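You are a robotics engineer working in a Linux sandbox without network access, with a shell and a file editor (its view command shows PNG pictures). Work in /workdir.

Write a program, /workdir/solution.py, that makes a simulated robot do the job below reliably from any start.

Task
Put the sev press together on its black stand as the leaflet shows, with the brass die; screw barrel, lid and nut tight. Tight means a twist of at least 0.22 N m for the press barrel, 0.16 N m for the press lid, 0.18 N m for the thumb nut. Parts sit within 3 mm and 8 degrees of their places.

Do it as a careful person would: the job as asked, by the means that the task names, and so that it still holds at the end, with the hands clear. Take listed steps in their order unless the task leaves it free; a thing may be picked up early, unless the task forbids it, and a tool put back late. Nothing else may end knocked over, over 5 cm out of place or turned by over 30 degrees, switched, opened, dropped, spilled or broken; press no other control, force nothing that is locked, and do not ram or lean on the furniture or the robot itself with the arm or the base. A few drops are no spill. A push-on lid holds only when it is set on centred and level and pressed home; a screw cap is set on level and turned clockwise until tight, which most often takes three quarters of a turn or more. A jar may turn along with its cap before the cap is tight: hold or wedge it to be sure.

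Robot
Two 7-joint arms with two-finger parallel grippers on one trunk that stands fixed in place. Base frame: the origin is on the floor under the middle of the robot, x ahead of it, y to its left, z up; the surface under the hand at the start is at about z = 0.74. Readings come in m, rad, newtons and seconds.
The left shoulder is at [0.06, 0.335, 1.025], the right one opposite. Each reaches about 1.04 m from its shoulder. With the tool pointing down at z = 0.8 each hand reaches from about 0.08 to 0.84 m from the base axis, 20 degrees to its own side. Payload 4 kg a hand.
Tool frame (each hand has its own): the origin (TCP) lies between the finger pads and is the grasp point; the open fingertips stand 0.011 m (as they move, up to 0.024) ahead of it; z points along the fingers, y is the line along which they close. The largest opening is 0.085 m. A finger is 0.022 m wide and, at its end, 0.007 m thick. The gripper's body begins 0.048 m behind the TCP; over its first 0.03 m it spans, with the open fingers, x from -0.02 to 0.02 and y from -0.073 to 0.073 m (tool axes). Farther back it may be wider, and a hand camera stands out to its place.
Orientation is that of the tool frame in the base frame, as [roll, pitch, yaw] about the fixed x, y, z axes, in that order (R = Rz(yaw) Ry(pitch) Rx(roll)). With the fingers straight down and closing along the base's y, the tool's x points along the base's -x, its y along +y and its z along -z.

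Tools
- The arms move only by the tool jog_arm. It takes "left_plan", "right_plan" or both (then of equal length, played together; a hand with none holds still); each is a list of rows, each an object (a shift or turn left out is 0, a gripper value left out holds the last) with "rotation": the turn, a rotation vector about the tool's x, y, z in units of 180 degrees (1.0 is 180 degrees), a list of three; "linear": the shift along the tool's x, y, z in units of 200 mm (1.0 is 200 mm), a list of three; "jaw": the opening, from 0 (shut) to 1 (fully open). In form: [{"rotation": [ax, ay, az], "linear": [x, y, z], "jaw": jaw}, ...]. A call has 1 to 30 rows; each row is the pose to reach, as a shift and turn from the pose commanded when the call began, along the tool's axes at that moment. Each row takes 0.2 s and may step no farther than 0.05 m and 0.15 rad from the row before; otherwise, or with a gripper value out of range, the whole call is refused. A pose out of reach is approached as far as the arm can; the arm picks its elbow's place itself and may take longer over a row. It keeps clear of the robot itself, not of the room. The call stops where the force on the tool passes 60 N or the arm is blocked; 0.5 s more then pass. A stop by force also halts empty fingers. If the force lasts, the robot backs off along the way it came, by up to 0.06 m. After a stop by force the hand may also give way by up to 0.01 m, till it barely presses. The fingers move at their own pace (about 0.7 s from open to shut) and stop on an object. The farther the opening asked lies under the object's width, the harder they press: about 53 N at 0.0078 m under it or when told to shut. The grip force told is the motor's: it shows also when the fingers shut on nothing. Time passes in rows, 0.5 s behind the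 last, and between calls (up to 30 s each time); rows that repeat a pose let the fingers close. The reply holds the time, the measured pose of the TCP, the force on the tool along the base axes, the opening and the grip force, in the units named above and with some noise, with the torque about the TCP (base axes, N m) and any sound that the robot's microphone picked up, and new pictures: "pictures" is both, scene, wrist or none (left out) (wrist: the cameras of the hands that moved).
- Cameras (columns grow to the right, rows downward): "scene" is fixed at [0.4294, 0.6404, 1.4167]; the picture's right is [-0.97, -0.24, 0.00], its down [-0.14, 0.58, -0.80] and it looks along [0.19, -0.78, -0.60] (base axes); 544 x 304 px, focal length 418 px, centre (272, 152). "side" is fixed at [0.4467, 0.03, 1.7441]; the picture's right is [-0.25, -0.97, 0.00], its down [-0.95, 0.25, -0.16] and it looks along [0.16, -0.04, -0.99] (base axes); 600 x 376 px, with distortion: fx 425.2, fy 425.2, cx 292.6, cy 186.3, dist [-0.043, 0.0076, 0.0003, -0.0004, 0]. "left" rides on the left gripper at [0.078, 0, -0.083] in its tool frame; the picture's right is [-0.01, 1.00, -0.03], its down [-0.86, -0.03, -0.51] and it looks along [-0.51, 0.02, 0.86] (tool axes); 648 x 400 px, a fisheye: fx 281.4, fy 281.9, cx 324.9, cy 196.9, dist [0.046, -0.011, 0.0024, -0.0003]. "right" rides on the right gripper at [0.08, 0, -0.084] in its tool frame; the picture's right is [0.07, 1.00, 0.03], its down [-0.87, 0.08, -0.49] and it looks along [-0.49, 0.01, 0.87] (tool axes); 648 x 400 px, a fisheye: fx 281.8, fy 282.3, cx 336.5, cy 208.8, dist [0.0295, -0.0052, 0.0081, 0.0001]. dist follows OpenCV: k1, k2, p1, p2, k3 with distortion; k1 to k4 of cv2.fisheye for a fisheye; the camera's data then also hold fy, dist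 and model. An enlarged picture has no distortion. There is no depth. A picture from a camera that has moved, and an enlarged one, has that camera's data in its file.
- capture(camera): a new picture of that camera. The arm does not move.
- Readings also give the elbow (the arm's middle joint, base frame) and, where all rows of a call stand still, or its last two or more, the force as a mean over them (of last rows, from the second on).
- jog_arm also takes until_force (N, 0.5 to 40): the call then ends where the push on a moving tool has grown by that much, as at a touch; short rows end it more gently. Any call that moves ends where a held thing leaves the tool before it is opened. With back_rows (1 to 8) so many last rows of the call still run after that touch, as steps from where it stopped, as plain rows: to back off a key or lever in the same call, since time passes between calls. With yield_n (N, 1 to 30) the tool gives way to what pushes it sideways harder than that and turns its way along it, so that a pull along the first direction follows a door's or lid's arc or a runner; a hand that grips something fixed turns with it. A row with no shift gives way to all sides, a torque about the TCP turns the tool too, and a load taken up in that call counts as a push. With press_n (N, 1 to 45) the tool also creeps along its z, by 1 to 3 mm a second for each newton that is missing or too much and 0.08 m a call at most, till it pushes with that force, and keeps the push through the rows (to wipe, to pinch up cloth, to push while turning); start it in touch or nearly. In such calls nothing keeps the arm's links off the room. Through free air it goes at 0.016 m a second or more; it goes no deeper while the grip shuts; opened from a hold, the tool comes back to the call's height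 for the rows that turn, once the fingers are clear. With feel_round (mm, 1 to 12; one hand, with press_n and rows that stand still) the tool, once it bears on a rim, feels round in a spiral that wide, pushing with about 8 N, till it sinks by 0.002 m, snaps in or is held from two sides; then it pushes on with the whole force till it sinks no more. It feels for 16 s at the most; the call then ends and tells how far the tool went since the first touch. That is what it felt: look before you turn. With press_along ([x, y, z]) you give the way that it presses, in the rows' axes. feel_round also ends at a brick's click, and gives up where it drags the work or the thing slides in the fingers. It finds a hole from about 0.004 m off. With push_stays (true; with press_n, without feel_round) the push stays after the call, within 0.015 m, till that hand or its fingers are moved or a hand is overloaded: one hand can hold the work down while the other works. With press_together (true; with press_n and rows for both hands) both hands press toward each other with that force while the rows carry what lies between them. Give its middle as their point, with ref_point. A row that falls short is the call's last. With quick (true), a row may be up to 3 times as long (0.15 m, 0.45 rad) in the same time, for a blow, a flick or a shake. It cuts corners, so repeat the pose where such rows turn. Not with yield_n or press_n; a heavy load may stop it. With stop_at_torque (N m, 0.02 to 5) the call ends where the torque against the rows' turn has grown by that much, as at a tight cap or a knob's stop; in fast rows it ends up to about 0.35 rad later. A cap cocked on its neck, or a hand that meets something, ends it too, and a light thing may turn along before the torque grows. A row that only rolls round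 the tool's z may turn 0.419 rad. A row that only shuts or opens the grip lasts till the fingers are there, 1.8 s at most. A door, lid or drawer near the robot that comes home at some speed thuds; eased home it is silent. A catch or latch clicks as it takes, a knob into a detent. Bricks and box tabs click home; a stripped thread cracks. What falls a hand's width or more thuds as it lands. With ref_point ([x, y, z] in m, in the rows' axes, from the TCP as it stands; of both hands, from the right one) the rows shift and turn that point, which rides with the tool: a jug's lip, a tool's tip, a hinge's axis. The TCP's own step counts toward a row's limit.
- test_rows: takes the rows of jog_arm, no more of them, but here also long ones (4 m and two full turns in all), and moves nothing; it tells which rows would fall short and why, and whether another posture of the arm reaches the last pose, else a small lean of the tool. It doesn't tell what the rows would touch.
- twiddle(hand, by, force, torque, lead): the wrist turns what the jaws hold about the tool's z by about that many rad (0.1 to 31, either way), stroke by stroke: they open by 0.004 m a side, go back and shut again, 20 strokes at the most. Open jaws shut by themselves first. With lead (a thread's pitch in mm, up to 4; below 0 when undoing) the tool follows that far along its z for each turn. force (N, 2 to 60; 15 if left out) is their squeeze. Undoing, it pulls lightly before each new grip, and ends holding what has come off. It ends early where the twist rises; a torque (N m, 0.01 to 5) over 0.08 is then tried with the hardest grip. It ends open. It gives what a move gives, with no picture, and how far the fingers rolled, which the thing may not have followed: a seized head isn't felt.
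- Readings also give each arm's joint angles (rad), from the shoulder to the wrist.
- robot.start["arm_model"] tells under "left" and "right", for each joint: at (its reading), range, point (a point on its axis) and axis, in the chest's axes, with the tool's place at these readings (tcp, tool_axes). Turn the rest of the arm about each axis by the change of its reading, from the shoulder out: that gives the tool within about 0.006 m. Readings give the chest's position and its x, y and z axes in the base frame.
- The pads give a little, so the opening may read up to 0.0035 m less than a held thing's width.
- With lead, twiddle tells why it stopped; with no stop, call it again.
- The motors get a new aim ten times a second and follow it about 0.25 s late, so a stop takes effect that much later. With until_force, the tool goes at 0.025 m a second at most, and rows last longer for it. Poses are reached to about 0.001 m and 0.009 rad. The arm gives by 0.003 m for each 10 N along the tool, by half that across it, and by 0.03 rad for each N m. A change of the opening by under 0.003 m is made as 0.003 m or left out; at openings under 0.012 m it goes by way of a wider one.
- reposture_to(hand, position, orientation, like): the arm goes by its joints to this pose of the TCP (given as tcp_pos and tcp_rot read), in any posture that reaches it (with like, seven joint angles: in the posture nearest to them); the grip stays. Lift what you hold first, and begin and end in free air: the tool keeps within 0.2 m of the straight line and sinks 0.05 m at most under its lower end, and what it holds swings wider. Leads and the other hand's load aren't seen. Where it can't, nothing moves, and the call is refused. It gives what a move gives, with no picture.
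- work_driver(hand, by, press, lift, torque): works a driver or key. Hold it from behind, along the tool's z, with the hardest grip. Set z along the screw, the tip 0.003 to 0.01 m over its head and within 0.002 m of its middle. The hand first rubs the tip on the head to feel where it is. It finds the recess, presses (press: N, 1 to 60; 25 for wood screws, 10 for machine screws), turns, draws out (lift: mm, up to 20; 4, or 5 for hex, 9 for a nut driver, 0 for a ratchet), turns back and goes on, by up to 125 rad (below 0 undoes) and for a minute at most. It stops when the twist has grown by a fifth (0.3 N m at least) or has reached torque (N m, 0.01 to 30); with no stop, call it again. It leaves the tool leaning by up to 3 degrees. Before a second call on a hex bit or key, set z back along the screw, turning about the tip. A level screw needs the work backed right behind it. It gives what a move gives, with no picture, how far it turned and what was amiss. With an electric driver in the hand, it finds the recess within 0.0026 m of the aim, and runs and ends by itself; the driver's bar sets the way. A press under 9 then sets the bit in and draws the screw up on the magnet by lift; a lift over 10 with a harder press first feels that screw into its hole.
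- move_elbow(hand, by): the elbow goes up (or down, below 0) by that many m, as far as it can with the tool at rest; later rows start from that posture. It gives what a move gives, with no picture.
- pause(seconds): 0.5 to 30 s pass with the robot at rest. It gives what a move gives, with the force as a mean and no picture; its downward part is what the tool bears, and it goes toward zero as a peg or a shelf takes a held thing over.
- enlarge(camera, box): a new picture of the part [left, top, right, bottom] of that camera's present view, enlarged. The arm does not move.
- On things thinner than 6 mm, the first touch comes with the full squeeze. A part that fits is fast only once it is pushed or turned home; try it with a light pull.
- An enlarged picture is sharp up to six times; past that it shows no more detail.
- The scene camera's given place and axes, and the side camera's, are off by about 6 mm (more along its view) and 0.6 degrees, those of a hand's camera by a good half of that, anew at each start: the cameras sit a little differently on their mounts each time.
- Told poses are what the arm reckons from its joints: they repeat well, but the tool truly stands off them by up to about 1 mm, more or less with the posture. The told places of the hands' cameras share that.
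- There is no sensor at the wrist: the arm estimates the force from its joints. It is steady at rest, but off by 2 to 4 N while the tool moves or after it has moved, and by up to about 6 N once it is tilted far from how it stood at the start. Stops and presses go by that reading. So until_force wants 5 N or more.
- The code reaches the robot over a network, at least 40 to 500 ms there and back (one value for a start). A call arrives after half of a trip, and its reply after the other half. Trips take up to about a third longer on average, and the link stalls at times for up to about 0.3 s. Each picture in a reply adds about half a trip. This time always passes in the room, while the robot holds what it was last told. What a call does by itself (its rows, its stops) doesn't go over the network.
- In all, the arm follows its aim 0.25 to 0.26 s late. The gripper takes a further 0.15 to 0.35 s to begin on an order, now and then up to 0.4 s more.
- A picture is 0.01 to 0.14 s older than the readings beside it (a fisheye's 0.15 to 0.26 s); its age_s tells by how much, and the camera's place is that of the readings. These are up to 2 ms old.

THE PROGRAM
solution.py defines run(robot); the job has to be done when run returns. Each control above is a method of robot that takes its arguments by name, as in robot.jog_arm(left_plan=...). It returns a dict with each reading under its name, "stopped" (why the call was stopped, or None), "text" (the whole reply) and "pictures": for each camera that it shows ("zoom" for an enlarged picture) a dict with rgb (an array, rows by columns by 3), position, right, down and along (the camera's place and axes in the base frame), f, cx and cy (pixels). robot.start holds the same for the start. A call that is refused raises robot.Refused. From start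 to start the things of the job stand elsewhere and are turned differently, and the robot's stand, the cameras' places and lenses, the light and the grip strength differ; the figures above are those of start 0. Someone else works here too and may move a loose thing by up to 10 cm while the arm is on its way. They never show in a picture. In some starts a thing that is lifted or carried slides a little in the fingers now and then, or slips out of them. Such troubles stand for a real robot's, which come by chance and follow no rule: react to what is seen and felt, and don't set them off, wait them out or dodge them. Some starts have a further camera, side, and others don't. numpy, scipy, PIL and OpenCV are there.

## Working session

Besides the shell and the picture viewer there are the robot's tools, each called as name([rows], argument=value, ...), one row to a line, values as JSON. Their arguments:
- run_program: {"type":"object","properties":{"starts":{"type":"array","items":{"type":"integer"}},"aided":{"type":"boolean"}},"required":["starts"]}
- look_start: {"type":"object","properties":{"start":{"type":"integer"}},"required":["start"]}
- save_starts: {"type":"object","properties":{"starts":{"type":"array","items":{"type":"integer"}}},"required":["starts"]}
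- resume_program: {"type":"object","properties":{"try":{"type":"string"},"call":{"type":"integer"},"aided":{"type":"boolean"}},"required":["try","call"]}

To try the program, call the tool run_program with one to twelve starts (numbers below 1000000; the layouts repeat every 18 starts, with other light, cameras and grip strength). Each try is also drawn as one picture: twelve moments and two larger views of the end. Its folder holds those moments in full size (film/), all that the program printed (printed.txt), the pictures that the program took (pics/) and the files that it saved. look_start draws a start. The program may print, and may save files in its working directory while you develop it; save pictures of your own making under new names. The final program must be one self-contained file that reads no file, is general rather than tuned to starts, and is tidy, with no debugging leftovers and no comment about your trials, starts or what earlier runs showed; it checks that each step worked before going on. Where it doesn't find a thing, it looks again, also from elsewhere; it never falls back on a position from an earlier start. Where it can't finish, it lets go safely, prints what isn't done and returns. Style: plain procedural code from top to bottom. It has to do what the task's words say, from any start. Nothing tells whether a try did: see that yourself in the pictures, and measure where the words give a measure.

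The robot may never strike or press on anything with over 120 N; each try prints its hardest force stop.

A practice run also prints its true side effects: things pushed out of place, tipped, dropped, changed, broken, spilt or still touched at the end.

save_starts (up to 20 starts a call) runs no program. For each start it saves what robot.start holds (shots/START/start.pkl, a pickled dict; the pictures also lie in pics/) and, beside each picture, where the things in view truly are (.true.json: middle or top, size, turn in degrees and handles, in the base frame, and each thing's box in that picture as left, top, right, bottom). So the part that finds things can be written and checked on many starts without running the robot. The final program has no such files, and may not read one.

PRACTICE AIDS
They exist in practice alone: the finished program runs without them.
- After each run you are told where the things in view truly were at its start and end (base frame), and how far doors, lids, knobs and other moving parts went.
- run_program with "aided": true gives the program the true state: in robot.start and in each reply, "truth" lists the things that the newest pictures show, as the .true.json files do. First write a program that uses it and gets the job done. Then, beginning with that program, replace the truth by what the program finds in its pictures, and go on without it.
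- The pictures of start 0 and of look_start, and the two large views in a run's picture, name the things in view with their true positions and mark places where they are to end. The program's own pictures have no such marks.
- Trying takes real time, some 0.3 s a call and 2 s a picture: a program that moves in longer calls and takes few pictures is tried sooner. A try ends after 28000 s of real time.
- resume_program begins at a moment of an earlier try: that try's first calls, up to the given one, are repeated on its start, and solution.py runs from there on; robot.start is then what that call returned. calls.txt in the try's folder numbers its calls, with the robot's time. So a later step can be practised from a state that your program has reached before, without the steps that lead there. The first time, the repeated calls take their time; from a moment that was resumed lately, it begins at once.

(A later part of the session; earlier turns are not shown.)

```bash
cd /workdir && cat src/h_steps.py src/i_job.py; cat mk.sh exp/log.py tools/res.py tools/ed.py
```

```text
# ---------------------------------------------------------------- taking parts and setting them down

def settle(hand, pose, point=np.zeros(3)):
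    """Goes to a pose nearby, and corrects it till a point that rides with the tool is in its place."""
    wanted = placed(pose, point)
    for _ in range(4):
        if move(hand, pose, pose, step=0.02)["stopped"]:
            raise Trouble(f"the {hand} arm was stopped: {S.read['stopped']}")
        place, turn = tool(hand)
        miss = wanted - place - turn @ point
        if np.linalg.norm(miss) < 0.0004:
            break
        pose = shifted(pose, np.clip(miss, -0.003, 0.003))
    note("settle", _, miss * 1000)


def lower(hand, by, step=0.002):
    """Goes straight down, no farther than the first touch."""
    return move(hand, shifted(pose_of(hand), -UP * by), step=step, until_force=7)["stopped"]


def reach_for(hand, part, pose):
    """Brings the open fingers round a part, after a last look from just above it. Returns the part as seen then."""
    name = part.name
    travel(hand, shifted(pose, UP * HOVER), open_gap(name))
    view = close_view(hand, middle_of(part), max(part.stance[2:]) / 2 + 0.014)
    seen = locate([view], name, part.place, part.turn, 0.005, [0.003, 0.003, 0.0003, 0.002, 0.002, 0.02])
    seen.stance = part.stance
    note("last look", name, seen.score, (seen.place - part.place) * 1000)
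    if seen.score < 0.7 * PARTS[name].sure:
        raise Trouble(f"the {name} is no longer where it was")
    twist = wrap(twist_of(seen.turn) - twist_of(part.turn))
    settle(hand, shifted(grasp_pose(seen, pose[3] + twist, *pose[4:]), UP * 0.02))
    if lower(hand, 0.02, 0.004):
        left = tool(hand)[0][2] - pose[2]
        move(hand, shifted(pose_of(hand), UP * 0.0007))
        if left > 0.003:
            raise Trouble(f"the fingers met something on their way to the {name}")
    return seen


def see_load(hand):
    """How a part seems to lie in the fingers."""
    hold, (place, turn) = S.holds[hand], tool(hand)
    name = hold.name
    view = close_view(hand, place + turn @ hold.middle, span_of(name) / 2 + 0.02)
    slack, frame = [0.002, 0.002, 0.0007, 0.002, 0.002, 0.015], turn[:, [2, 0, 1]]
    foot, own = load_at(hold, place, turn)
    if name == "buffer":
        own = own * (1 + (1 - gap_of(hand) / PARTS[name].width) * np.array([-1, 0.85, 0]))
    part = locate([view], name, foot, own, 0.003, slack, frame=frame)
    slid = locate([view], name, foot, own, 0.014, slack, np.linspace(-0.4, 0.4, 21), frame=frame)
    note("load", name, part.score, slid.score, gap_of(hand), S.read[hand + "_grip_force"])
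    if slid.score > part.score + 0.06:
        part = slid
    return hold_of(part, place, turn), part.score


def take(hand, part, pose):
    kind = PARTS[part.name]
    part = reach_for(hand, part, pose)
    gap = grip(hand, kind.width - kind.squeeze)
    if not -0.0045 < gap - kind.width < 0.003:
        raise Trouble(f"the fingers did not close on the {part.name}")
    hold = S.holds[hand] = hold_of(part, *tool(hand))
    hold.middle[1] = OFF_CENTRE.get(part.name, 0)
    # The camera tells depth poorly, but the part's height is known as long as it hasn't been lifted.
    hold.seen, hold.score = see_load(hand)
    sight, up = hold.seen.middle - camera_on(hand), tool(hand)[1][2]
    if hold.score > kind.sure:
        note("  first", (hold.seen.middle - hold.middle) * 1000, hold.seen.lean - hold.lean)
        hold.middle = hold.seen.middle + sight * (up @ (hold.middle - hold.seen.middle)) / (up @ sight)


def check_load(hand):
    """Makes sure that a part is still in the fingers, and allows for how it has slid."""
    hold = S.holds[hand]
    seen, score = see_load(hand)
    if score < 0.65 * max(hold.score, PARTS[hold.name].sure):
        raise Trouble(f"the {hold.name} does not show in the fingers")
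    note("  change", (seen.middle - hold.seen.middle) * 1000, seen.lean - hold.seen.lean)
    hold.middle, hold.lean = hold.middle + seen.middle - hold.seen.middle, hold.lean + seen.lean - hold.seen.lean
    hold.seen = seen
    note("  mid", tool(hand)[0] + tool(hand)[1] @ hold.middle)
    return hold


def release(hand, name):
    """Opens the fingers and lifts them off a part."""
    grip(hand, open_gap(name))
    S.holds.pop(hand, None)
    move(hand, within_reach(hand, shifted(pose_of(hand), UP * HOVER)), step=0.015)


def set_down(hand, end):
    name = S.holds[hand].name
    travel(hand, shifted(end, UP * 0.02))
    lower(hand, 0.022)
    release(hand, name)
    move(hand, within_reach(hand, shifted(pose_of(hand), UP * 0.15)))


def foot_height(hand):
    return load_at(S.holds[hand], *tool(hand))[0][2] - S.axis[hand][2]


def downward(hand):
    return (-S.aim[hand][1][2]).tolist()


def aim_point(hand, name):
    """The point of the table under the neck, die, barrel or stud that is to take a part."""
    guide, axis = PARTS[name].guide, S.axis[hand]
    if not guide:
        return np.r_[(axis + S.fitted.place)[:2] / 2, axis[2]]
    foot = axis + UP * (NECK if guide == "neck" else PARTS.get(guide, PARTS["plunger"]).home)
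    view = close_view(hand, foot + UP * height_of(guide), 0.02 if guide == "stud" else 0.036)
    fit = locate([view], guide, foot, LEVEL, 0.004, [0.002, 0.002, 0.0002, 0.001, 0.001, 0.001])
    note("aim", guide, fit.score, (fit.place - foot) * 1000)
    return np.r_[fit.place[:2], axis[2]] if fit.score > 0.35 else axis


def turn_onto_square(hand, centre):
    """Turns the handle under a light push till it sinks over the plunger's square. Tells whether it did."""
    home = PARTS["handle"].home
    for _ in range(8):
        if foot_height(hand) < home + 0.011:
            lower(hand, foot_height(hand) - home)
            return True
        way = [swung(pose_of(hand), centre, -SIDE[hand] * 0.05 * k) for k in range(1, 6)]
        play({hand: way}, press_n=6, press_along=downward(hand))
        note("square", foot_height(hand), S.read["stopped"])
    move(hand, shifted(pose_of(hand), UP * 0.002))
    play({hand: [swung(pose_of(hand), centre, SIDE[hand] * 0.1 * k) for k in range(1, 21)]})
    return False


def turn_along_stand(hand):
    """Turns the held handle as nearly along the stand as the arm allows."""
    pose, centre = pose_of(hand), load_at(S.holds[hand], *tool(hand))[0]
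    angles = [angle for angle in np.arange(-2, 2, 0.03) if strain(hand, swung(shifted(pose, UP * HOVER), centre, angle)) < 1.2]
    angle = min(angles, key=lambda angle: abs(np.sin(pose[3] + angle - S.long_side)) + 0.03 * abs(angle), default=0)
    play({hand: [swung(pose, centre, part) for part in np.linspace(0, angle, 20)]})


def feel_down(hand, centre, end):
    """Lets the held part down to a height, trying a little to each side where it catches. Tells whether it got there."""
    name = S.holds[hand].name
    middle, tries = pose_of(hand), 0
    while tries < len(NUDGES):
        before = foot_height(hand)
        lower(hand, before - end + 0.002 * bool(PARTS[name].pitch))
        note("down", name, tries, foot_height(hand), bool(S.read["stopped"]), S.read[hand + "_ft_force"])
        if foot_height(hand) < end + (0.006 if name in ("barrel", "plunger") else 0.0022):
            return True
        if name == "handle" and foot_height(hand) < PARTS[name].entry - 0.008 and turn_onto_square(hand, centre):
            return True
        move(hand, shifted(pose_of(hand), UP * 0.003))
        middle[2:] = pose_of(hand)[2:]
        move(hand, shifted(middle, NUDGES[tries]))
        tries += 1
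    return False


def centre_ring(hand, heading):
    """Eases a ring that hangs on the die's rim to the middle, from two sides, so that it falls home."""
    for swing in (0.75, -0.75):
        poses = [pads_on(S.axis[hand], S.axis[hand][2] + PARTS["ring"].home + 0.002, 0.054, heading + swing, lean)
                 for lean in (0.2, 0.35, 0.5)]
        pose = min(poses, key=lambda pose: strain(hand, shifted(pose, UP * HOVER)) + pose[4])
        travel(hand, shifted(pose, UP * HOVER), 0.074)
        settle(hand, pose)
        grip(hand, 0.054)
        aside = 0.0012 * axes(*pose[3:])[:, 1]
        move(hand, *(shifted(pose_of(hand), aside * sign) for sign in (1, -1, 0)), step=0.0005)
        grip(hand, 0.064)
        move(hand, shifted(pose, UP * HOVER))


def slide_on(hand, heading):
    """Brings the held part over the press and lets it down till it rests there."""
    name = S.holds[hand].name
    kind = PARTS[name]
    for _ in range(3):
        aside = spin(heading) @ [-0.042, SIDE[hand] * 0.026, 0] * bool(kind.guide)
        above = UP * (kind.entry + HOVER)
        travel(hand, within_reach(hand, upright_at(S.holds[hand], S.axis[hand] + above + aside, heading)))
        centre = aim_point(hand, name)
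        pose = upright_at(S.holds[hand], centre + above, heading)
        move(hand, pose, pose, step=0.03)
        hold = check_load(hand)
        settle(hand, upright_at(hold, centre + UP * (kind.entry + 0.005), heading), load_at(hold, np.zeros(3), LEVEL)[0])
        if feel_down(hand, centre, kind.rest + LET_FALL.get(name, 0)):
            return
        move(hand, shifted(pose_of(hand), UP * (kind.entry + HOVER - foot_height(hand))), step=0.01)
    raise Trouble(f"the {name} would not go on")


def on_press(hand, name):
    """Looks for a part on the press. Returns it with its height, or None."""
    kind, axis = PARTS[name], S.axis[hand]
    top = axis + UP * (kind.rest + height_of(name))
    radius = {"barrel": 0.055, "plunger": 0.03}.get(name, span_of(name) / 2 + 0.016)
    views = look_closely(hand, top, radius, max(kind.entry + axis[2] - top[2], 0) + 0.17)
    shape = "stud" if name == "plunger" else name
    twists = np.arange(0, np.pi, 0.03) if name == "handle" else [0]
    askew = 0.002 if name == "plunger" else 0.05
    fits = [locate(views, shape, axis + UP * height, LEVEL, 0.005, [0.003, 0.003, 0.003, askew, askew, 0.03], twists)
            for height in np.r_[np.arange(kind.home, kind.rest + 0.009, 0.003), kind.entry]]
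    part = max(fits, key=lambda fit: fit.score)
    part.name, part.height = name, part.place[2] - axis[2]
    part.stance = next(stance for stance in LOOKS[name][1][::-1] if stance[0] == 0)
    note("on press", name, part.score, (part.place - axis) * 1000, np.arccos(part.turn[2, 2]), twist_of(part.turn))
    return part if part.score > 0.8 * kind.sure else None


def seated(hand, part, height):
    off_axis = np.hypot(*(part.place - S.axis[hand])[:2])
    return part.height < height + 0.0025 and off_axis < 0.003 and part.turn[2, 2] > np.cos(0.1)


# ---------------------------------------------------------------- screwing

TIGHT = 0.35   # N m: what the task asks for, and a reserve for the error of the reading


def steady_handle(hand):
    """Grips the handle by its end and turns it along the stand."""
    axis = S.axis[hand] + UP * (PARTS["handle"].home + 0.009)
    now, wanted = (min((line, line + np.pi), key=lambda way: SIDE[hand] * np.sin(way)) for line in (S.handle, S.long_side))
    pose = pads_on(axis - toward(now) * 0.047, 0, 0.022, outward(hand, axis, now), 1.1)
    travel(hand, shifted(pose, UP * HOVER - toward(now) * 0.01), 0.04)
    settle(hand, pose)
    if not 0.0175 < grip(hand, 0.016) < 0.026:
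        raise Trouble("the fingers did not close on the handle")
    play({hand: [swung(pose_of(hand), axis, angle) for angle in np.linspace(0, wrap(wanted - now), 16)]})
    S.handle = wanted


def best_stroke(hand, part):
    """The headings between which the hand swings, and its lean."""
    points, other = hand_points(open_gap(part.name)), OTHER[hand]
    other_hand = cKDTree(placed(pose_of(other), hand_points(gap_of(other))))
    headings, strokes = bearing(hand, part.place) + OFF_BEARING, []
    for lean in (0.35, 0.5, 0.65):
        poses = [grasp_pose(part, heading, lean) for heading in headings]
        costs = [strain(hand, pose) + crowding(clearance(pose, points[points[:, 2] < -0.07]))
                 + crowding(other_hand.query(placed(pose, points[points[:, 2] < -0.02]))[0].min() - 0.015) for pose in poses]
        strokes += [(max(costs[k:k + span + 1]) - 0.25 * span + abs(lean - 0.5), headings[k + span], headings[k], lean)
                    for span in range(3, 11) for k in range(len(headings) - span)]
    note("stroke", np.array(min(strokes)))
    if min(strokes)[0] == np.inf:
        raise Trouble(f"there is no room to turn the {part.name}")
    return min(strokes)[1:]


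def twist_on(hand, centre):
    """The torque on a hand about the upright line through a centre."""
    return (S.read[hand + "_torque"] + np.cross(tool(hand)[0] - centre, S.read[hand + "_ft_force"]))[2]


def resists(hand, centre):
    """Tries to turn a freshly gripped part in small steps, over which the torque reading hardly drifts."""
    twists = [twist_on(hand, centre)]
    while len(twists) < 8 and min(twists[-2:]) < twists[0] + TIGHT:
        move(hand, swung(pose_of(hand), centre, -0.018))
        twists.append(twist_on(hand, centre))
    note("twists", np.array(twists) - twists[0], S.read[hand + "_grip_force"])
    return min(twists[-2:]) > twists[0] + TIGHT


def screw(hand, part):
    """Turns a part clockwise, stroke by stroke, till it has proved tight twice running."""
    kind = PARTS[part.name]
    first, last, lean = best_stroke(hand, part)
    left = max(part.height - kind.home, 0)
    part = reach_for(hand, part, grasp_pose(part, (first + last) / 2, lean))
    lead, turned, stopped, proofs = kind.pitch / (2 * np.pi), 0.0, False, 0

    def pose_at(heading, angle):
        return shifted(grasp_pose(part, heading, lean), -UP * min(angle * lead, left + 0.001))

    for _ in range(int(left / lead / (first - last)) + 16):
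        play({hand: [pose_at(pose[3], turned) for pose in steps(pose_of(hand), [pose_at(first, turned)] * 2)]})
        overdue = turned > left / lead + 2
        if abs(grip(hand, kind.width - (0.012 if overdue else 0.006)) - kind.width) > 0.004:
            raise Trouble(f"the fingers did not close on the {part.name}")
        proofs = proofs + 1 if (stopped or overdue) and resists(hand, part.place) else 0
        if proofs == 2:
            release(hand, part.name)
            return
        if not proofs:
            way = [pose_at(heading, turned + first - heading) for heading in np.linspace(pose_of(hand)[3], last, 18)[1:]]
            stopped = play({hand: way}, stop_at_torque=0.4)["stopped"]
            note("stroke", turned + first - pose_of(hand)[3], bool(stopped), S.read[hand + "_ft_force"], gap_of(hand))
        turned += first - pose_of(hand)[3]
        grip(hand, kind.width + 0.011)
    raise Trouble(f"the {part.name} did not come tight")


# ---------------------------------------------------------------- the job

def measure_up(shift):
    """Finds the stand, and with its neck how each camera really sits. Tells whether that worked."""
    found = find_stand(survey(shift))
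    if not found:
        return False
    neck, S.long_side = found
    S.middle = neck[1]
    pad_views = {hand: close_view(hand, tool(hand)[0], 0.062) for hand in HANDS}
    fits = {}
    for hand in HANDS:
        park(OTHER[hand])
        views = []
        for swing, lean, distance, ahead in ((-1.5, 0.3, 0.26, 0), (-0.7, 0.7, 0.26, -0.03), (0, 0.5, 0.33, 0),
                                             (0, 0.1, 0.25, 0), (0.7, 0.7, 0.26, -0.03), (1.5, 0.3, 0.26, 0)):
            heading = bearing(hand, neck) + swing
            travel(hand, viewpoint(hand, neck + UP * distance + toward(heading) * ahead, heading, lean))
            views.append(close_view(hand, neck, 0.042))
        fits[hand] = fit_mount(pad_views[hand], views, neck)
        if not fits[hand]:
            return False
        note("mount", hand, fits[hand][0] * 1000, fits[hand][1])
    S.mount = {hand: fit[0] for hand, fit in fits.items()}
    S.axis = {hand: fit[1] - UP * NECK for hand, fit in fits.items()}
    S.stand = np.mean(list(S.axis.values()), 0)
    S.table = S.stand[2]
    return True


def shift_aside(part):
    """Moves a part to a free spot, and turns it toward its usual stance."""
    way = plan(part, False)
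    if not way:
        raise Trouble(f"there is no way to take the {part.name}")
    hand, grasp, end = way
    take(hand, part, grasp)
    set_down(hand, end)


def take_stock():
    """Tells the press's nut from others like it, and frees parts that the growing press would hem in."""
    views = look_round(SURVEY_SHIFTS[0])
    found = {name: [part for part in candidates(views, name, LOOKS[name][1][0]) if part.merit > 0.8 * kind.sure]
             for name, kind in PARTS.items()}
    kit = np.mean([S.stand] + [parts[0].place for name, parts in found.items() if parts and name != "nut"], 0)
    found["nut"] = sorted((nut for nut in found["nut"] if nut.merit > 0.7 * found["nut"][0].merit),
                          key=lambda nut: np.linalg.norm(nut.place - kit))
    S.foreign = [nut.place for nut in found["nut"][1:]]
    note("stock", {name: [round(part.merit, 2) for part in parts] for name, parts in found.items()}, S.foreign)
    hemmed = []
    for name in ("lid", "buffer", "handle", "nut"):
        for part in found[name][:1]:
            map_room(list(PARTS)[:list(PARTS).index(name)], part)
            if off_plate(part.place) < 0.1 and not any(cost < 1.8 and -0.01 < pose[4] < 0.8 for cost, _, pose in grasps(part)):
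                hemmed.append(name)
    return hemmed


def let_go():
    """Sets down whatever the hands still hold, and takes them out of the way."""
    for hand in sorted(HANDS, key=lambda hand: -tool(hand)[0][2]):
        hold = S.holds.get(hand)
        if hold and (S.read[hand + "_grip_force"] > 5 or hold.name == "buffer"):
            cost, end = min(ends_on_table(hand, hold, LOOKS[hold.name][1][0]), key=lambda end: end[0])
            if cost < np.inf:
                with suppress(Trouble):
                    set_down(hand, end)
        if gap_of(hand) < FULL_GAP - 0.005:
            grip(hand, gap_of(hand) + 0.012)
        S.holds.pop(hand, None)
        park(hand)


def set_on(name):
    """Fetches a part and sets it on the press. Returns the hand, and the part as it sits there."""
    part = lying = find(name)
    way = plan(part, True) if stands(part) or name == "barrel" else None
    if not way:
        shift_aside(part)
        raise Trouble(f"the {name} had to be laid down anew")
    hand, grasp, end = way
    for _ in range(4):
        take(hand, part, grasp)
        slide_on(hand, end[3])
        if name == "handle":
            turn_along_stand(hand)
            S.handle = pose_of(hand)[3]
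        release(hand, name)
        map_room(S.built + [name], lying)
        part = on_press(hand, name)
        if name == "ring" and not (part and seated(hand, part, PARTS[name].rest)):
            centre_ring(hand, bearing(hand, S.stand))
            part = on_press(hand, name)
        if not part:
            raise Trouble(f"the {name} did not stay on the press")
        if name == "handle":
            S.handle = twist_of(part.turn) + QUARTER
        if seated(hand, part, PARTS[name].rest):
            return hand, part
        heading = end[3] + (wrap(2 * (S.handle - end[3])) / 2 if name == "handle" else 0)
        grasp = grasp_pose(part, heading, PARTS[name].lean)
    raise Lost(f"the {name} does not sit in its place")


def tighten(hand, part):
    name, helper = part.name, OTHER[hand]
    for _ in range(3):
        try:
            if name == "nut":
                park(hand)
                steady_handle(helper)
            screw(hand, part)
            tight = True
        except Trouble as trouble:
            print(trouble)
            tight = False
        if name == "nut" or not tight:
            let_go()
        part = on_press(hand, name)
        if not part:
            raise Trouble(f"the {name} came off the press")
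        if tight and seated(hand, part, PARTS[name].home):
            return
    raise Lost(f"the {name} could not be screwed tight")


def fit_part(name):
    for _ in range(8):
        try:
            hand, part = set_on(name)
            if PARTS[name].pitch:
                tighten(hand, part)
            S.built.append(name)
            S.fitted = part
            return
        except (Trouble, S.robot.Refused) as trouble:
            print(f"{trouble}; trying again")
            note("TROUBLE", trouble)
            let_go()
    raise Lost(f"the {name} could not be fitted")


def run(robot):
    begin(robot)
    try:
        if not any(measure_up(shift) for shift in SURVEY_SHIFTS):
            raise Lost("the stand is nowhere to be seen")
        for name in take_stock():
            try:
                shift_aside(find(name))
            except Trouble:
                let_go()
        for name in PARTS:
            fit_part(name)
        print("The press is together, with barrel, lid and nut tight.")
    except (Lost, Trouble, robot.Refused) as reason:
        print(f"Not done: {', '.join(name for name in PARTS if name not in S.built)} ({reason}).")
    let_go()
#!/bin/bash
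cd /workdir; cat src/[a-y]_*.py "$@" > solution.py; python -c "import solution" && rm -rf __pycache__


import pickle,time,traceback,os
_T0=time.time(); _N=[0,0]; _TRUTH={}; _ELB=[0]
_NM={'fine sev die':'die','sealing ring':'ring','press barrel':'barrel','press plunger':'plunger','press lid':'lid','rubber buffer':'buffer','press handle':'handle','steel washer':'washer','thumb nut':'nut'}
def _f(x):
    if isinstance(x,np.ndarray): return '['+' '.join('%.4g'%round(float(v),4 if abs(x).max()<1.2 else 2) for v in x.ravel())+']'
    if isinstance(x,(float,np.floating)): return '%.4g'%round(float(x),4)
    return str(x)
def note(*a):
    if str(a[0])=='test' and 'every row' in a[1]: return
    with open('log.txt','a') as f: f.write('c%d v%d t%d '%(_N[0],_N[1]-1,S.read['t'])+' '.join(map(_f,a))+'\n')
_call,_make_view,_run,_fit_part=call,make_view,run,fit_part
def call(name,**k):
    r=_call(name,**k); _N[0]+=1
    if 'truth' in r:
        _TRUTH.clear(); _TRUTH.update({_NM[t['name']]:t for t in r['truth'] or [] if t['name'] in _NM})
    if name in('jog_arm','reposture_to'):
        extra=[l[:110] for l in r['text'].split('\n') if l and not l.startswith(('left_','right_','chest','t:','left joints','right joints','stops so far','hardest')) and 'as much as was asked' not in l and 'torque grew' not in l and 'pics/' not in l and 'picture' not in l[:12]]
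        if extra: note('   >>',extra)
        if S.axis and S.middle-r['right_elbow'][1]>.52: note('   ELBOW',r['right_elbow'])
    return r
def make_view(hand,picture,held_at,gap):
    c=dict(picture); c['rgb']=cv2.imencode('.png',np.asarray(picture['rgb']),[cv2.IMWRITE_PNG_COMPRESSION,1])[1]
    c.update(hand=hand,tool=held_at,gap=gap,mount=S.mount[hand],call=_N[0],tag=[f.name for f in traceback.extract_stack()[-6:-1]],truth=dict(_TRUTH),built=list(S.built),hold=S.holds.get(hand),axis=dict(S.axis))
    with open('views.pkl','ab') as f: pickle.dump(c,f)
    _N[1]+=1
    n=list(PARTS)[min(len(S.built),8)]
    if n in _TRUTH and 'survey' not in c['tag'] and S.axis:
        t=(n,_TRUTH[n]['centre'],_TRUTH[n]['tilt'],_TRUTH[n]['yaw'])
        if t!=_ELB[0]: note('   true',*t)
        _ELB[0]=t
    return _make_view(hand,picture,held_at,gap)
def debug_look(hand,text):
    note('  dbg',text); close_view(hand,tool(hand)[0]+tool(hand)[1][:,2]*0.02,0.045)
def fit_part(name):
    note('=====',name,'real',round(time.time()-_T0),'cpu',round(time.process_time()))
    with open('state.pkl','ab') as f: pickle.dump((name,_N[0],{k:v for k,v in vars(S).items() if k in('shoulder','aim','mount','axis','built','foreign','handle','table','stand','long_side','middle','fitted')}),f)
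    if name==globals().get('_UNTIL'): raise Lost('dev end')
    _fit_part(name)
def run(robot):
    try: _run(robot)
    except Exception: print(traceback.format_exc()[-900:]); note('CRASH',traceback.format_exc())
    note('end real',round(time.time()-_T0),'cpu',round(time.process_time()))
"""python tools/res.py RUN PART body.py  -> builds solution.py that restores the state saved at PART and runs body()"""
import sys,pickle,base64,subprocess
run,part,body=sys.argv[1:4]
with open(f'/workdir/runs/{run}/state.pkl','rb') as f:
    while True:
        n,c,st=pickle.load(f)
        if n==part: break
open('/tmp/res.py','w').write(f'''
_ST=pickle.loads(__import__('base64').b64decode({base64.b64encode(pickle.dumps(st))!r}))
def _run(robot):
    S.robot,S.read=robot,robot.start
    S.wide,S.lying,S.holds={{}},{{}},{{}}
    vars(S).update(_ST)
    r=call('jog_arm',left_plan=[{{}}],right_plan=[{{}}],pictures='wrist')
    _N[0]={sys.argv[4] if len(sys.argv)>4 else c}+1
    if {len(sys.argv)>4}: S.aim={{h:tool(h) for h in HANDS}}
    for h in HANDS: wide_view(h,r)
    S.heights=np.zeros(GRID.shape[:2]); map_room(S.built)
    body()
def rest_of_job():
    try:
        for name in PARTS:
            if name not in S.built: fit_part(name)
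    except (Lost,Trouble) as e: print('LOST',e)
    let_go()
'''+(open(body).read() if body!='-' else 'body=rest_of_job\n'))
subprocess.run(['/workdir/mk.sh','exp/log.py','/tmp/res.py'])
print('state at call',c)
import re
def sub(f,a,b):
    f='/workdir/src/'+[x for x in __import__('os').listdir('/workdir/src') if x.startswith(f+'_')][0] if len(f)==1 else f
    s=open(f).read(); assert s.count(a)==1,(f,s.count(a),a); open(f,'w').write(s.replace(a,b))
def setdef(name,text):
    import glob
    for f in glob.glob('/workdir/src/*.py'):
        s=open(f).read()
        m=re.search(r'^def '+name+r'\(.*?(?=\n\n\n|\n*\Z)',s,re.S|re.M)
        if m:
            t=text.strip('\n')
            if t: s=s[:m.start()]+t+s[m.end():]
            else: s=s[:m.start()].rstrip('\n')+s[m.end():]
            open(f,'w').write(s); return
    raise KeyError(name)
```

```bash
cd /workdir && ls runs | tail; cat runs/029_start3/log.txt | head -20; cat runs/029_start3/calls.txt | head; cat runs/029_start3/printed.txt
```

```text
024_start3
025_start3
026_start3
027_start17
027_start3
027_start8
028_start14
029_start17
029_start3
029_start5
c1 v-1 t7 straighten left 0.0235 [-0.234, 0.541, -0.873, 1.419, 0.415, 1.37, 2.492] [0.0672, 0.385, 1.442]
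c2 v-1 t16 straighten right 0.1983 [-0.745, 0.567, -1.412, 1.52, 0.564, 1.529, 2.478] [0.0779, -0.273, 1.4411]
c2 v-1 t16 end real 10 cpu 0
1 7.8 s reposture_to
2 16.6 s reposture_to
Not done: die, ring, barrel, plunger, lid, buffer, handle, washer, nut (it found no way there; nothing moved).
```

```bash
cd /workdir && grep -n "===== buffer" runs/029_start5/log.txt; sed -n '/===== buffer/,$p' runs/029_start5/log.txt | grep -Ev "guess|settle|ELBOW|stroke .* False" | cut -c1-220 | head -120
```

```text
155:c374 v137 t827 ===== buffer real 839 cpu 157
c374 v137 t827 ===== buffer real 839 cpu 157
c381 v145 t852 straighten right 0.0228 [-0.857, 0.079, -1.002, 1.82, 0.129, 0.984, -0.192] [0.0691, -0.3329, 1.4451]
c383 v146 t855    true buffer [0.738, 0.12, 0.742] 0 -45
c385 v147 t858 inspect buffer [0.7043 0.1793] 0 [0.7376 0.1201 0.7417] 0.0001
c385 v147 t858 plan buffer True left 0.4321 [0.7349 0.1235 0.7624 -0.9079 0.4 0] [0.6893 -0.0059 1.038 -0.4971 0.4003 0] 0.0176
c389 v148 t864 last look buffer 0.5197 [0.2159 -0.4203 -0.0866]
c395 v149 t871 load buffer 0.4596 0.544 0.0231 3.1
c395 v149 t871   first [-5.39 -0.04 6.23] -0.0693
c397 v150 t875    true buffer [0.669, 0.035, 1.018] 0 -21
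c397 v150 t875 aim stud 0.6905 [0.5798 -0.0224 -0.0105]
c399 v151 t877    true buffer [0.694, -0.008, 1.019] 0 -21
c399 v151 t877 load buffer 0.499 0.5147 0.0231 3.1
c399 v151 t877   change [2.79 -0.25 -3.03] 0.0672
c399 v151 t877   mid [0.695 -0.0084 1.023]
c402 v151 t886 down buffer 0 0.1997 False [-1.6, 0.2, 5.3]
c405 v151 t889 down buffer 1 0.1993 False [-2.2, 0.3, 5.4]
c408 v151 t892 down buffer 2 0.1991 False [0.6, 0.7, 7.2]
c411 v151 t895 down buffer 3 0.199 False [-1.7, 3.2, 7.0]
c414 v151 t898 down buffer 4 0.199 False [-3.3, 0.6, 5.7]
c417 v151 t901 down buffer 5 0.199 False [2.7, 0.6, 5.2]
c420 v151 t904 down buffer 6 0.199 False [-2.0, 2.2, 3.8]
c423 v151 t907 down buffer 7 0.199 False [1.2, 0.3, 4.7]
c426 v151 t910 down buffer 8 0.199 False [0.3, 3.8, 5.6]
c431 v152 t916    true buffer [0.668, 0.035, 1.015] 0 -21
c431 v152 t916 aim stud 0.6686 [0.3235 -0.9424 -0.0103]
c433 v153 t918    true buffer [0.693, -0.008, 1.014] 0 -21
c433 v153 t918 load buffer 0.598 0.6016 0.0256 15.9
c433 v153 t918   change [2.65 0.11 -2.82] 0.0696
c433 v153 t918   mid [0.6948 -0.0094 1.022]
c438 v153 t930 down buffer 0 0.203 True [-1.2, 0.1, 1.3]
c441 v153 t934 down buffer 1 0.2029 True [-0.8, 1.0, 0.4]
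c444 v153 t937 down buffer 2 0.2028 True [3.6, -0.9, 0.4]
c447 v153 t941 down buffer 3 0.2028 False [1.6, 1.2, 4.3]
c450 v153 t944 down buffer 4 0.2028 True [2.5, -0.9, 0.7]
c453 v153 t948 down buffer 5 0.2028 False [3.3, -0.4, 3.8]
c456 v153 t951 down buffer 6 0.2027 True [0.2, 0.1, 1.3]
c459 v153 t955 down buffer 7 0.2028 True [0.5, 0.3, 1.0]
c462 v153 t958 down buffer 8 0.2029 False [1.8, 1.3, 3.7]
c467 v154 t964    true buffer [0.667, 0.036, 1.011] 1 -20
c467 v154 t964 aim stud 0.6834 [0.9213 -0.3784 -0.0114]
c469 v155 t965    true buffer [0.692, -0.008, 1.01] 1 -20
c469 v155 t965 load buffer 0.4569 0.5908 0.0256 16.3
c469 v155 t965   change [0.0826 -0.0653 -0.1945] 0.0573
c469 v155 t965   mid [0.6936 -0.0082 1.018]
c474 v155 t977 down buffer 0 0.2032 True [0.2, 0.0, 1.1]
c477 v155 t981 down buffer 1 0.2034 True [-0.4, 0.5, 1.1]
c480 v155 t985 down buffer 2 0.2031 True [-0.9, 1.3, 1.0]
c483 v155 t989 down buffer 3 0.2031 True [-1.1, 1.5, -0.3]
c486 v155 t993 down buffer 4 0.203 True [-0.7, 1.2, 0.6]
c489 v155 t997 down buffer 5 0.203 True [0.3, 1.3, 1.2]
c492 v155 t1001 down buffer 6 0.2031 True [-1.2, 2.3, 0.0]
c495 v155 t1006 down buffer 7 0.203 True [-0.8, 1.6, 1.1]
c498 v155 t1010 down buffer 8 0.2029 True [-0.8, 1.4, 1.6]
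c501 v155 t1014 TROUBLE the buffer would not go on
c515 v164 t1051    true buffer [0.429, 0.14, 0.742] 0 -109
c517 v165 t1054 inspect buffer [0.671 0.1627] 0 [0.4292 0.1407 0.7422] 0.001
c517 v165 t1054 plan buffer True right 0.6607 [0.43 0.14 0.76 1.31 0.4 0] [0.6898 -0.0101 1.039 0.4738 0.4003 0] 0.0297
c522 v166 t1063 last look buffer 0.531 [0.3726 -0.0172 0.0379]
c529 v167 t1071 load buffer 0.4472 0.6179 0.0231 3.1
c529 v167 t1071   first [-6.16 -0.13 7.54] -0.054
c530 v167 t1076    >> ['heard: thud, thud', 'stopped in row 16 (right hand): the held thing left the tool; the commanded pose is now the measured one']
c530 v167 t1076 TROUBLE the right arm was stopped on its way: stopped in row 16 (right hand): the held thing left the tool; the commanded pose is now the measured one
c544 v176 t1114    true buffer [0.675, 0.025, 0.756] 90 72
c546 v177 t1117 inspect buffer [0.1134 0.4096] 1.571 [0.7256 -0.0702 0.7533] -1.554
c550 v178 t1128    >> ['stopped in row 7 (left hand): the force on the tool passed its limit at 69 N (the readings are from after the ']
c550 v178 t1128 TROUBLE the left arm was stopped on its way: stopped in row 7 (left hand): the force on the tool passed its limit at 69 N (the readings are from after the stop); the commanded pose is now the measured one
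c557 v186 t1154 SHORT [3.84 -1.75 -2.65] 0.0205 [0.6224 0.7408 0.9652 0.631 0.5 0] 0.5843 [-0.564, 0.667, 0.129, 1.304, -0.168, 0.681, 0.143]
c560 v188 t1157 inspect buffer [0.1157 0.2895] 1.571 [0.6368 0.764 0.7481] -1.602
c561 v188 t1164 SHORT [-16.09 -3.63 1.85] 0.0233 [0.6988 0.0614 1.045 -0.3993 0.5 0] 0.6194 [0.312, 0.564, -0.166, 1.22, 0.117, 0.859, -0.059]
c563 v189 t1167 SHORT [-13.87 1.28 1.78] 0.0249 [0.5434 0.127 1.047 -0.3993 0.45 0] 0.4939 [0.222, 0.202, -0.206, 1.735, 0.049, 0.752, -0.017]
c564 v190 t1167 inspect buffer [0.2007 0.2482] 1.571 [0.7256 0.055 0.7571] 1.365
c565 v190 t1173 SHORT [3.61 0.23 -3.35] 0.0216 [0.5552 0.7342 0.9652 0.685 0.5 0] 0.5312 [-0.559, 0.548, 0.218, 1.531, -0.276, 0.59, 0.25]
c567 v191 t1176 SHORT [1.87 3.24 -2.72] 0.0231 [0.4478 0.6465 0.9671 0.685 0.45 0] 0.4244 [-0.513, 0.279, 0.241, 1.93, -0.216, 0.499, 0.241]
c568 v192 t1176 inspect buffer [0.1169 0.3213] 1.571 [0.5783 0.7629 0.7474] -1.602
c575 v200 t1203 SHORT [4.24 0.98 -3.48] 0.0246 [0.5434 0.7375 0.9651 0.7002 0.5 0] 0.5247 [-0.635, 0.532, 0.122, 1.553, -0.187, 0.567, 0.187]
c577 v201 t1206 SHORT [1.89 3.76 -2.74] 0.0264 [0.4374 0.6482 0.967 0.7002 0.45 0] 0.4184 [-0.621, 0.264, 0.131, 1.951, -0.157, 0.483, 0.194]
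c578 v202 t1206 inspect buffer [0.1283 0.2013] 1.571 [0.5696 0.7628 0.7474] -1.597
c579 v202 t1209 SHORT [4.4 -0.64 -3.08] 0.0236 [0.5714 0.7386 0.9651 0.6738 0.5 0] 0.5454 [-0.606, 0.578, 0.126, 1.466, -0.176, 0.613, 0.169]
c581 v203 t1212 SHORT [1.36 2.94 -2.44] 0.0223 [0.4628 0.652 0.967 0.6738 0.45 0] 0.4374 [-0.595, 0.307, 0.129, 1.887, -0.15, 0.503, 0.18]
c582 v204 t1212 inspect buffer [0.0963 0.2325] 1.571 [0.6074 0.7632 0.7473] -1.524
c583 v204 t1216 SHORT [4.22 -1.94 -2.68] 0.0228 [0.634 0.7373 0.9651 0.6165 0.5 0] 0.5912 [-0.557, 0.684, 0.124, 1.269, -0.162, 0.7, 0.14]
c586 v206 t1218 inspect buffer [0.1042 0.3158] 1.571 [0.6558 0.7638 0.7477] -1.641
c593 v214 t1247    >> ['stopped in row 23 (left hand): the arm was blocked (hand on something outside); the commanded pose is now the ']
c593 v214 t1247 TROUBLE the left arm was stopped on its way: stopped in row 23 (left hand): the arm was blocked (hand on something outside); the commanded pose is now the measured one
c600 v222 t1273 SHORT [-5.12 3.19 -10.51] 0.0193 [0.3793 0.5791 0.9653 0.6831 0.5 0] 0.3303 [-0.265, 0.066, 0.433, 2.264, -0.073, 0.339, 0.066]
c602 v223 t1276 SHORT [-3.49 2.69 -7.67] 0.0251 [0.32 0.41 0.98 1.38 0.15 0] 0.3692 [0.077, -0.024, 0.232, 2.136, 0.169, 1.012, -1.323]
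c603 v224 t1276 inspect buffer [0.1234 0.1405] 1.571 [0.1892 0.446 0.7475] 1.063
c604 v224 t1281 SHORT [-6.24 4.6 -15.21] 0.0223 [0.5565 0.7339 0.9653 0.6831 0.5 0] 0.5321 [-0.637, 0.559, 0.089, 1.534, -0.082, 0.574, 0.066]
c606 v225 t1284 SHORT [-5.68 3.44 -12.47] 0.0213 [0.4491 0.6465 0.9673 0.6831 0.45 0] 0.4253 [-0.613, 0.29, 0.101, 1.937, -0.052, 0.485, 0.058]
c607 v226 t1284 inspect buffer [0.1061 0.2215] 1.571 [0.5778 0.749 0.7475] 1.64
c612 v228 t1297 inspect buffer [0 0] 0 [1.11 -0.5586 0.7418] -0
c619 v236 t1323 SHORT [-5.63 3.21 -10.81] 0.0212 [0.39 0.5641 0.9653 0.6455 0.5 0] 0.3303 [-0.374, 0.068, 0.264, 2.258, -0.017, 0.342, 0.002]
c621 v237 t1327 SHORT [-4.58 1.38 -4.07] 0.0255 [0.0971 0.5585 0.9845 0.6455 0.15 0] 0.3301 [-0.768, -0.246, 0.63, 2.265, 0.08, 0.976, 0.698]
c622 v238 t1327 inspect buffer [0.0706 0.2312] 1.571 [0.171 0.4306 0.7477] -2.984
c627 v240 t1339 inspect buffer [0.2201 0.2575] 1.571 [0.6583 -0.0712 0.7544] -1.507
c629 v240 t1346 SHORT [-6.52 4.76 -15.61] 0.0225 [0.5442 0.7377 0.9653 0.7001 0.5 0] 0.5255 [-0.74, 0.548, -0.044, 1.557, 0.056, 0.562, -0.042]
c631 v241 t1349 SHORT [-5.86 3.8 -12.18] 0.0213 [0.4382 0.6484 0.9673 0.7001 0.45 0] 0.4191 [-0.752, 0.279, -0.049, 1.953, 0.045, 0.48, -0.037]
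c632 v242 t1349 inspect buffer [0.1458 0.241] 1.571 [0.5635 0.7742 0.7474] -3.126
c639 v250 t1375 SHORT [-3.96 6.29 -18.39] 0.0203 [0.7758 0.4384 0.9653 0.1488 0.5 0] 0.6122 [-0.314, 0.77, -0.304, 1.183, 0.316, 0.75, -0.195]
c641 v251 t1377 SHORT [-4.36 4.88 -15.26] 0.0199 [0.6411 0.4182 0.9673 0.1488 0.45 0] 0.5031 [-0.386, 0.492, -0.321, 1.655, 0.274, 0.602, -0.218]
c642 v252 t1377 inspect buffer [0.1396 0.4217] 1.571 [0.809 0.4576 0.7477] 1.812
c642 v252 t1377 TROUBLE there is no way to take the buffer
c649 v260 t1404 straighten right 0.0309 [-0.939, 0.098, -1.105, 1.815, 0.159, 0.993, -0.218] [0.0679, -0.332, 1.446]
c650 v260 t1409 SHORT [-5.73 3.41 -11.11] 0.0219 [0.3823 0.5753 0.9652 0.6688 0.5 0] 0.3303 [-0.508, 0.072, 0.157, 2.255, 0.01, 0.339, -0.017]
c652 v261 t1412 SHORT [-3.8 2.73 -7.81] 0.0228 [0.32 0.41 0.98 1.37 0.15 0] 0.3697 [-0.176, -0.017, -0.024, 2.131, 0.159, 1.007, -1.309]
c653 v262 t1412 inspect buffer [0.1621 0.0822] 0 [0.1864 0.4434 0.742] 1.191
c658 v264 t1422 inspect buffer [0.1141 0.3175] 1.571 [0.8008 -0.2225 0.7478] -3.109
c662 v266 t1428 inspect buffer [0.167 0.3371] 1.571 [0.7988 -0.2794 0.7478] 3.12
c669 v274 t1451 SHORT [0.89 5.51 -12.13] 0.0171 [0.6162 0.0625 1.045 -0.4502 0.5 0] 0.554 [0.122, 0.475, -0.48, 1.457, 0.328, 0.791, -0.246]
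c671 v275 t1454 SHORT [-0.44 4.16 -9.49] 0.0177 [0.4642 0.1359 1.047 -0.4502 0.45 0] 0.4364 [-0.103, 0.098, -0.571, 1.901, 0.072, 0.726, -0.059]
c672 v276 t1454 inspect buffer [0.201 0.3351] 1.571 [0.6602 0.0528 0.7559] 1.658
c673 v276 t1459 SHORT [-5.51 3.65 -10.73] 0.0204 [0.3948 0.5573 0.9651 0.6239 0.5 0] 0.3303 [-0.609, 0.073, -0.007, 2.251, 0.052, 0.339, -0.073]
c675 v277 t1463 SHORT [-4.87 1.03 -3.96] 0.023 [0.1009 0.558 0.9843 0.6239 0.15 0] 0.3301 [-1.066, -0.199, 0.396, 2.258, -0.014, 0.976, 0.838]
c676 v278 t1463 inspect buffer [0.0742 0.2326] 1.571 [0.174 0.4279 0.7478] -2.99
c681 v280 t1474 inspect buffer [0.217 0.2422] 1.571 [0.6586 -0.0712 0.7545] -1.504
c688 v288 t1503 SHORT [-6.23 5.39 -19.3] 0.0212 [0.7334 0.7426 0.9655 0.5496 0.5 0] 0.6725 [-0.696, 0.958, -0.389, 0.815, 0.401, 0.942, -0.173]
c690 v289 t1506    >> ['stopped in row 6 (left hand): the force on the tool passed its limit at 75 N (the readings are from after the ']
c690 v289 t1506 TROUBLE the left arm was stopped on its way: stopped in row 6 (left hand): the force on the tool passed its limit at 75 N (the readings are from after the stop); the commanded pose is now the measured one
c691 v289 t1507    >> ['stopped in row 4 (left hand): the force on the tool passed its limit at 76 N (the readings are from after the ']
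c692 v289 t1509    >> ['stopped (left hand): the force on the tool passed its limit at 75 N (the readings are from after the stop); th']
```

```bash
cd /workdir && ls runs/029_start5 runs/029_start5/film; cat runs/029_start5/printed.txt; sed -n '543,553p' runs/029_start5/calls.txt; cat tools/show.py
```

```text
runs/029_start5:
calls.txt
film
film.png
log.txt
pics
printed.txt
solution.py
state.pkl
views.pkl

runs/029_start5/film:
00_0s.png
01_44s.png
02_83s.png
03_177s.png
04_265s.png
05_384s.png
06_605s.png
07_837s.png
08_1093s.png
09_1281s.png
10_1504s.png
11_1714s.png
the ring is no longer where it was; trying again
the right arm was stopped on its way: stopped in row 7 (right hand): the held thing left the tool; the commanded pose is now the measured one; trying again
the buffer would not go on; trying again
the right arm was stopped on its way: stopped in row 16 (right hand): the held thing left the tool; the commanded pose is now the measured one; trying again
the left arm was stopped on its way: stopped in row 7 (left hand): the force on the tool passed its limit at 69 N (the readings are from after the stop); the commanded pose is now the measured one; trying again
the left arm was stopped on its way: stopped in row 23 (left hand): the arm was blocked (hand on something outside); the commanded pose is now the measured one; trying again
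there is no way to take the buffer; trying again
the left arm was stopped on its way: stopped in row 6 (left hand): the force on the tool passed its limit at 75 N (the readings are from after the stop); the commanded pose is now the measured one; trying again
the left arm was stopped on its way: stopped in row 14 (left hand): the arm was blocked (hand on something outside); the commanded pose is now the measured one; trying again
there is no way to take the buffer; trying again
Not done: buffer, handle, washer, nut (the buffer could not be fitted).
543 1114.7 s jog_arm
544 1114.9 s enlarge
545 1117.6 s jog_arm
546 1117.8 s enlarge
547 1120.8 s jog_arm
548 1126.0 s jog_arm
549 1126.2 s enlarge
550 1128.3 s jog_arm
551 1133.1 s jog_arm
552 1135.2 s jog_arm
553 1137.9 s jog_arm
"""python tools/show.py RUN cols size v1 v2 a-b ..."""
exec(open('/workdir/tools/dev.py').read())
L=load_views(sys.argv[1]); cols,size=int(sys.argv[2]),int(sys.argv[3]); ids=[]
for a in sys.argv[4:]:
    ids+=list(range(int(a.split('-')[0]),int(a.split('-')[-1])+1))
ims=[]
for i in ids:
    if i>=len(L): break
    im=(cv2.imdecode(L[i]['rgb'],1)**.7*5.3).clip(0,255).astype('u1'); k=size/max(im.shape[:2]); im=cv2.resize(im,None,fx=k,fy=k,interpolation=cv2.INTER_AREA)
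    o=np.zeros((size,size,3),'u1'); o[:im.shape[0],:im.shape[1]]=im[:size,:size]; cv2.putText(o,str(i),(3,14),0,.5,(255,255,0),1); ims.append(o)
while len(ims)%cols: ims.append(ims[0]*0)
cv2.imwrite('/tmp/o.png',np.vstack([np.hstack(ims[i:i+cols]) for i in range(0,len(ims),cols)])[...,::-1])
```

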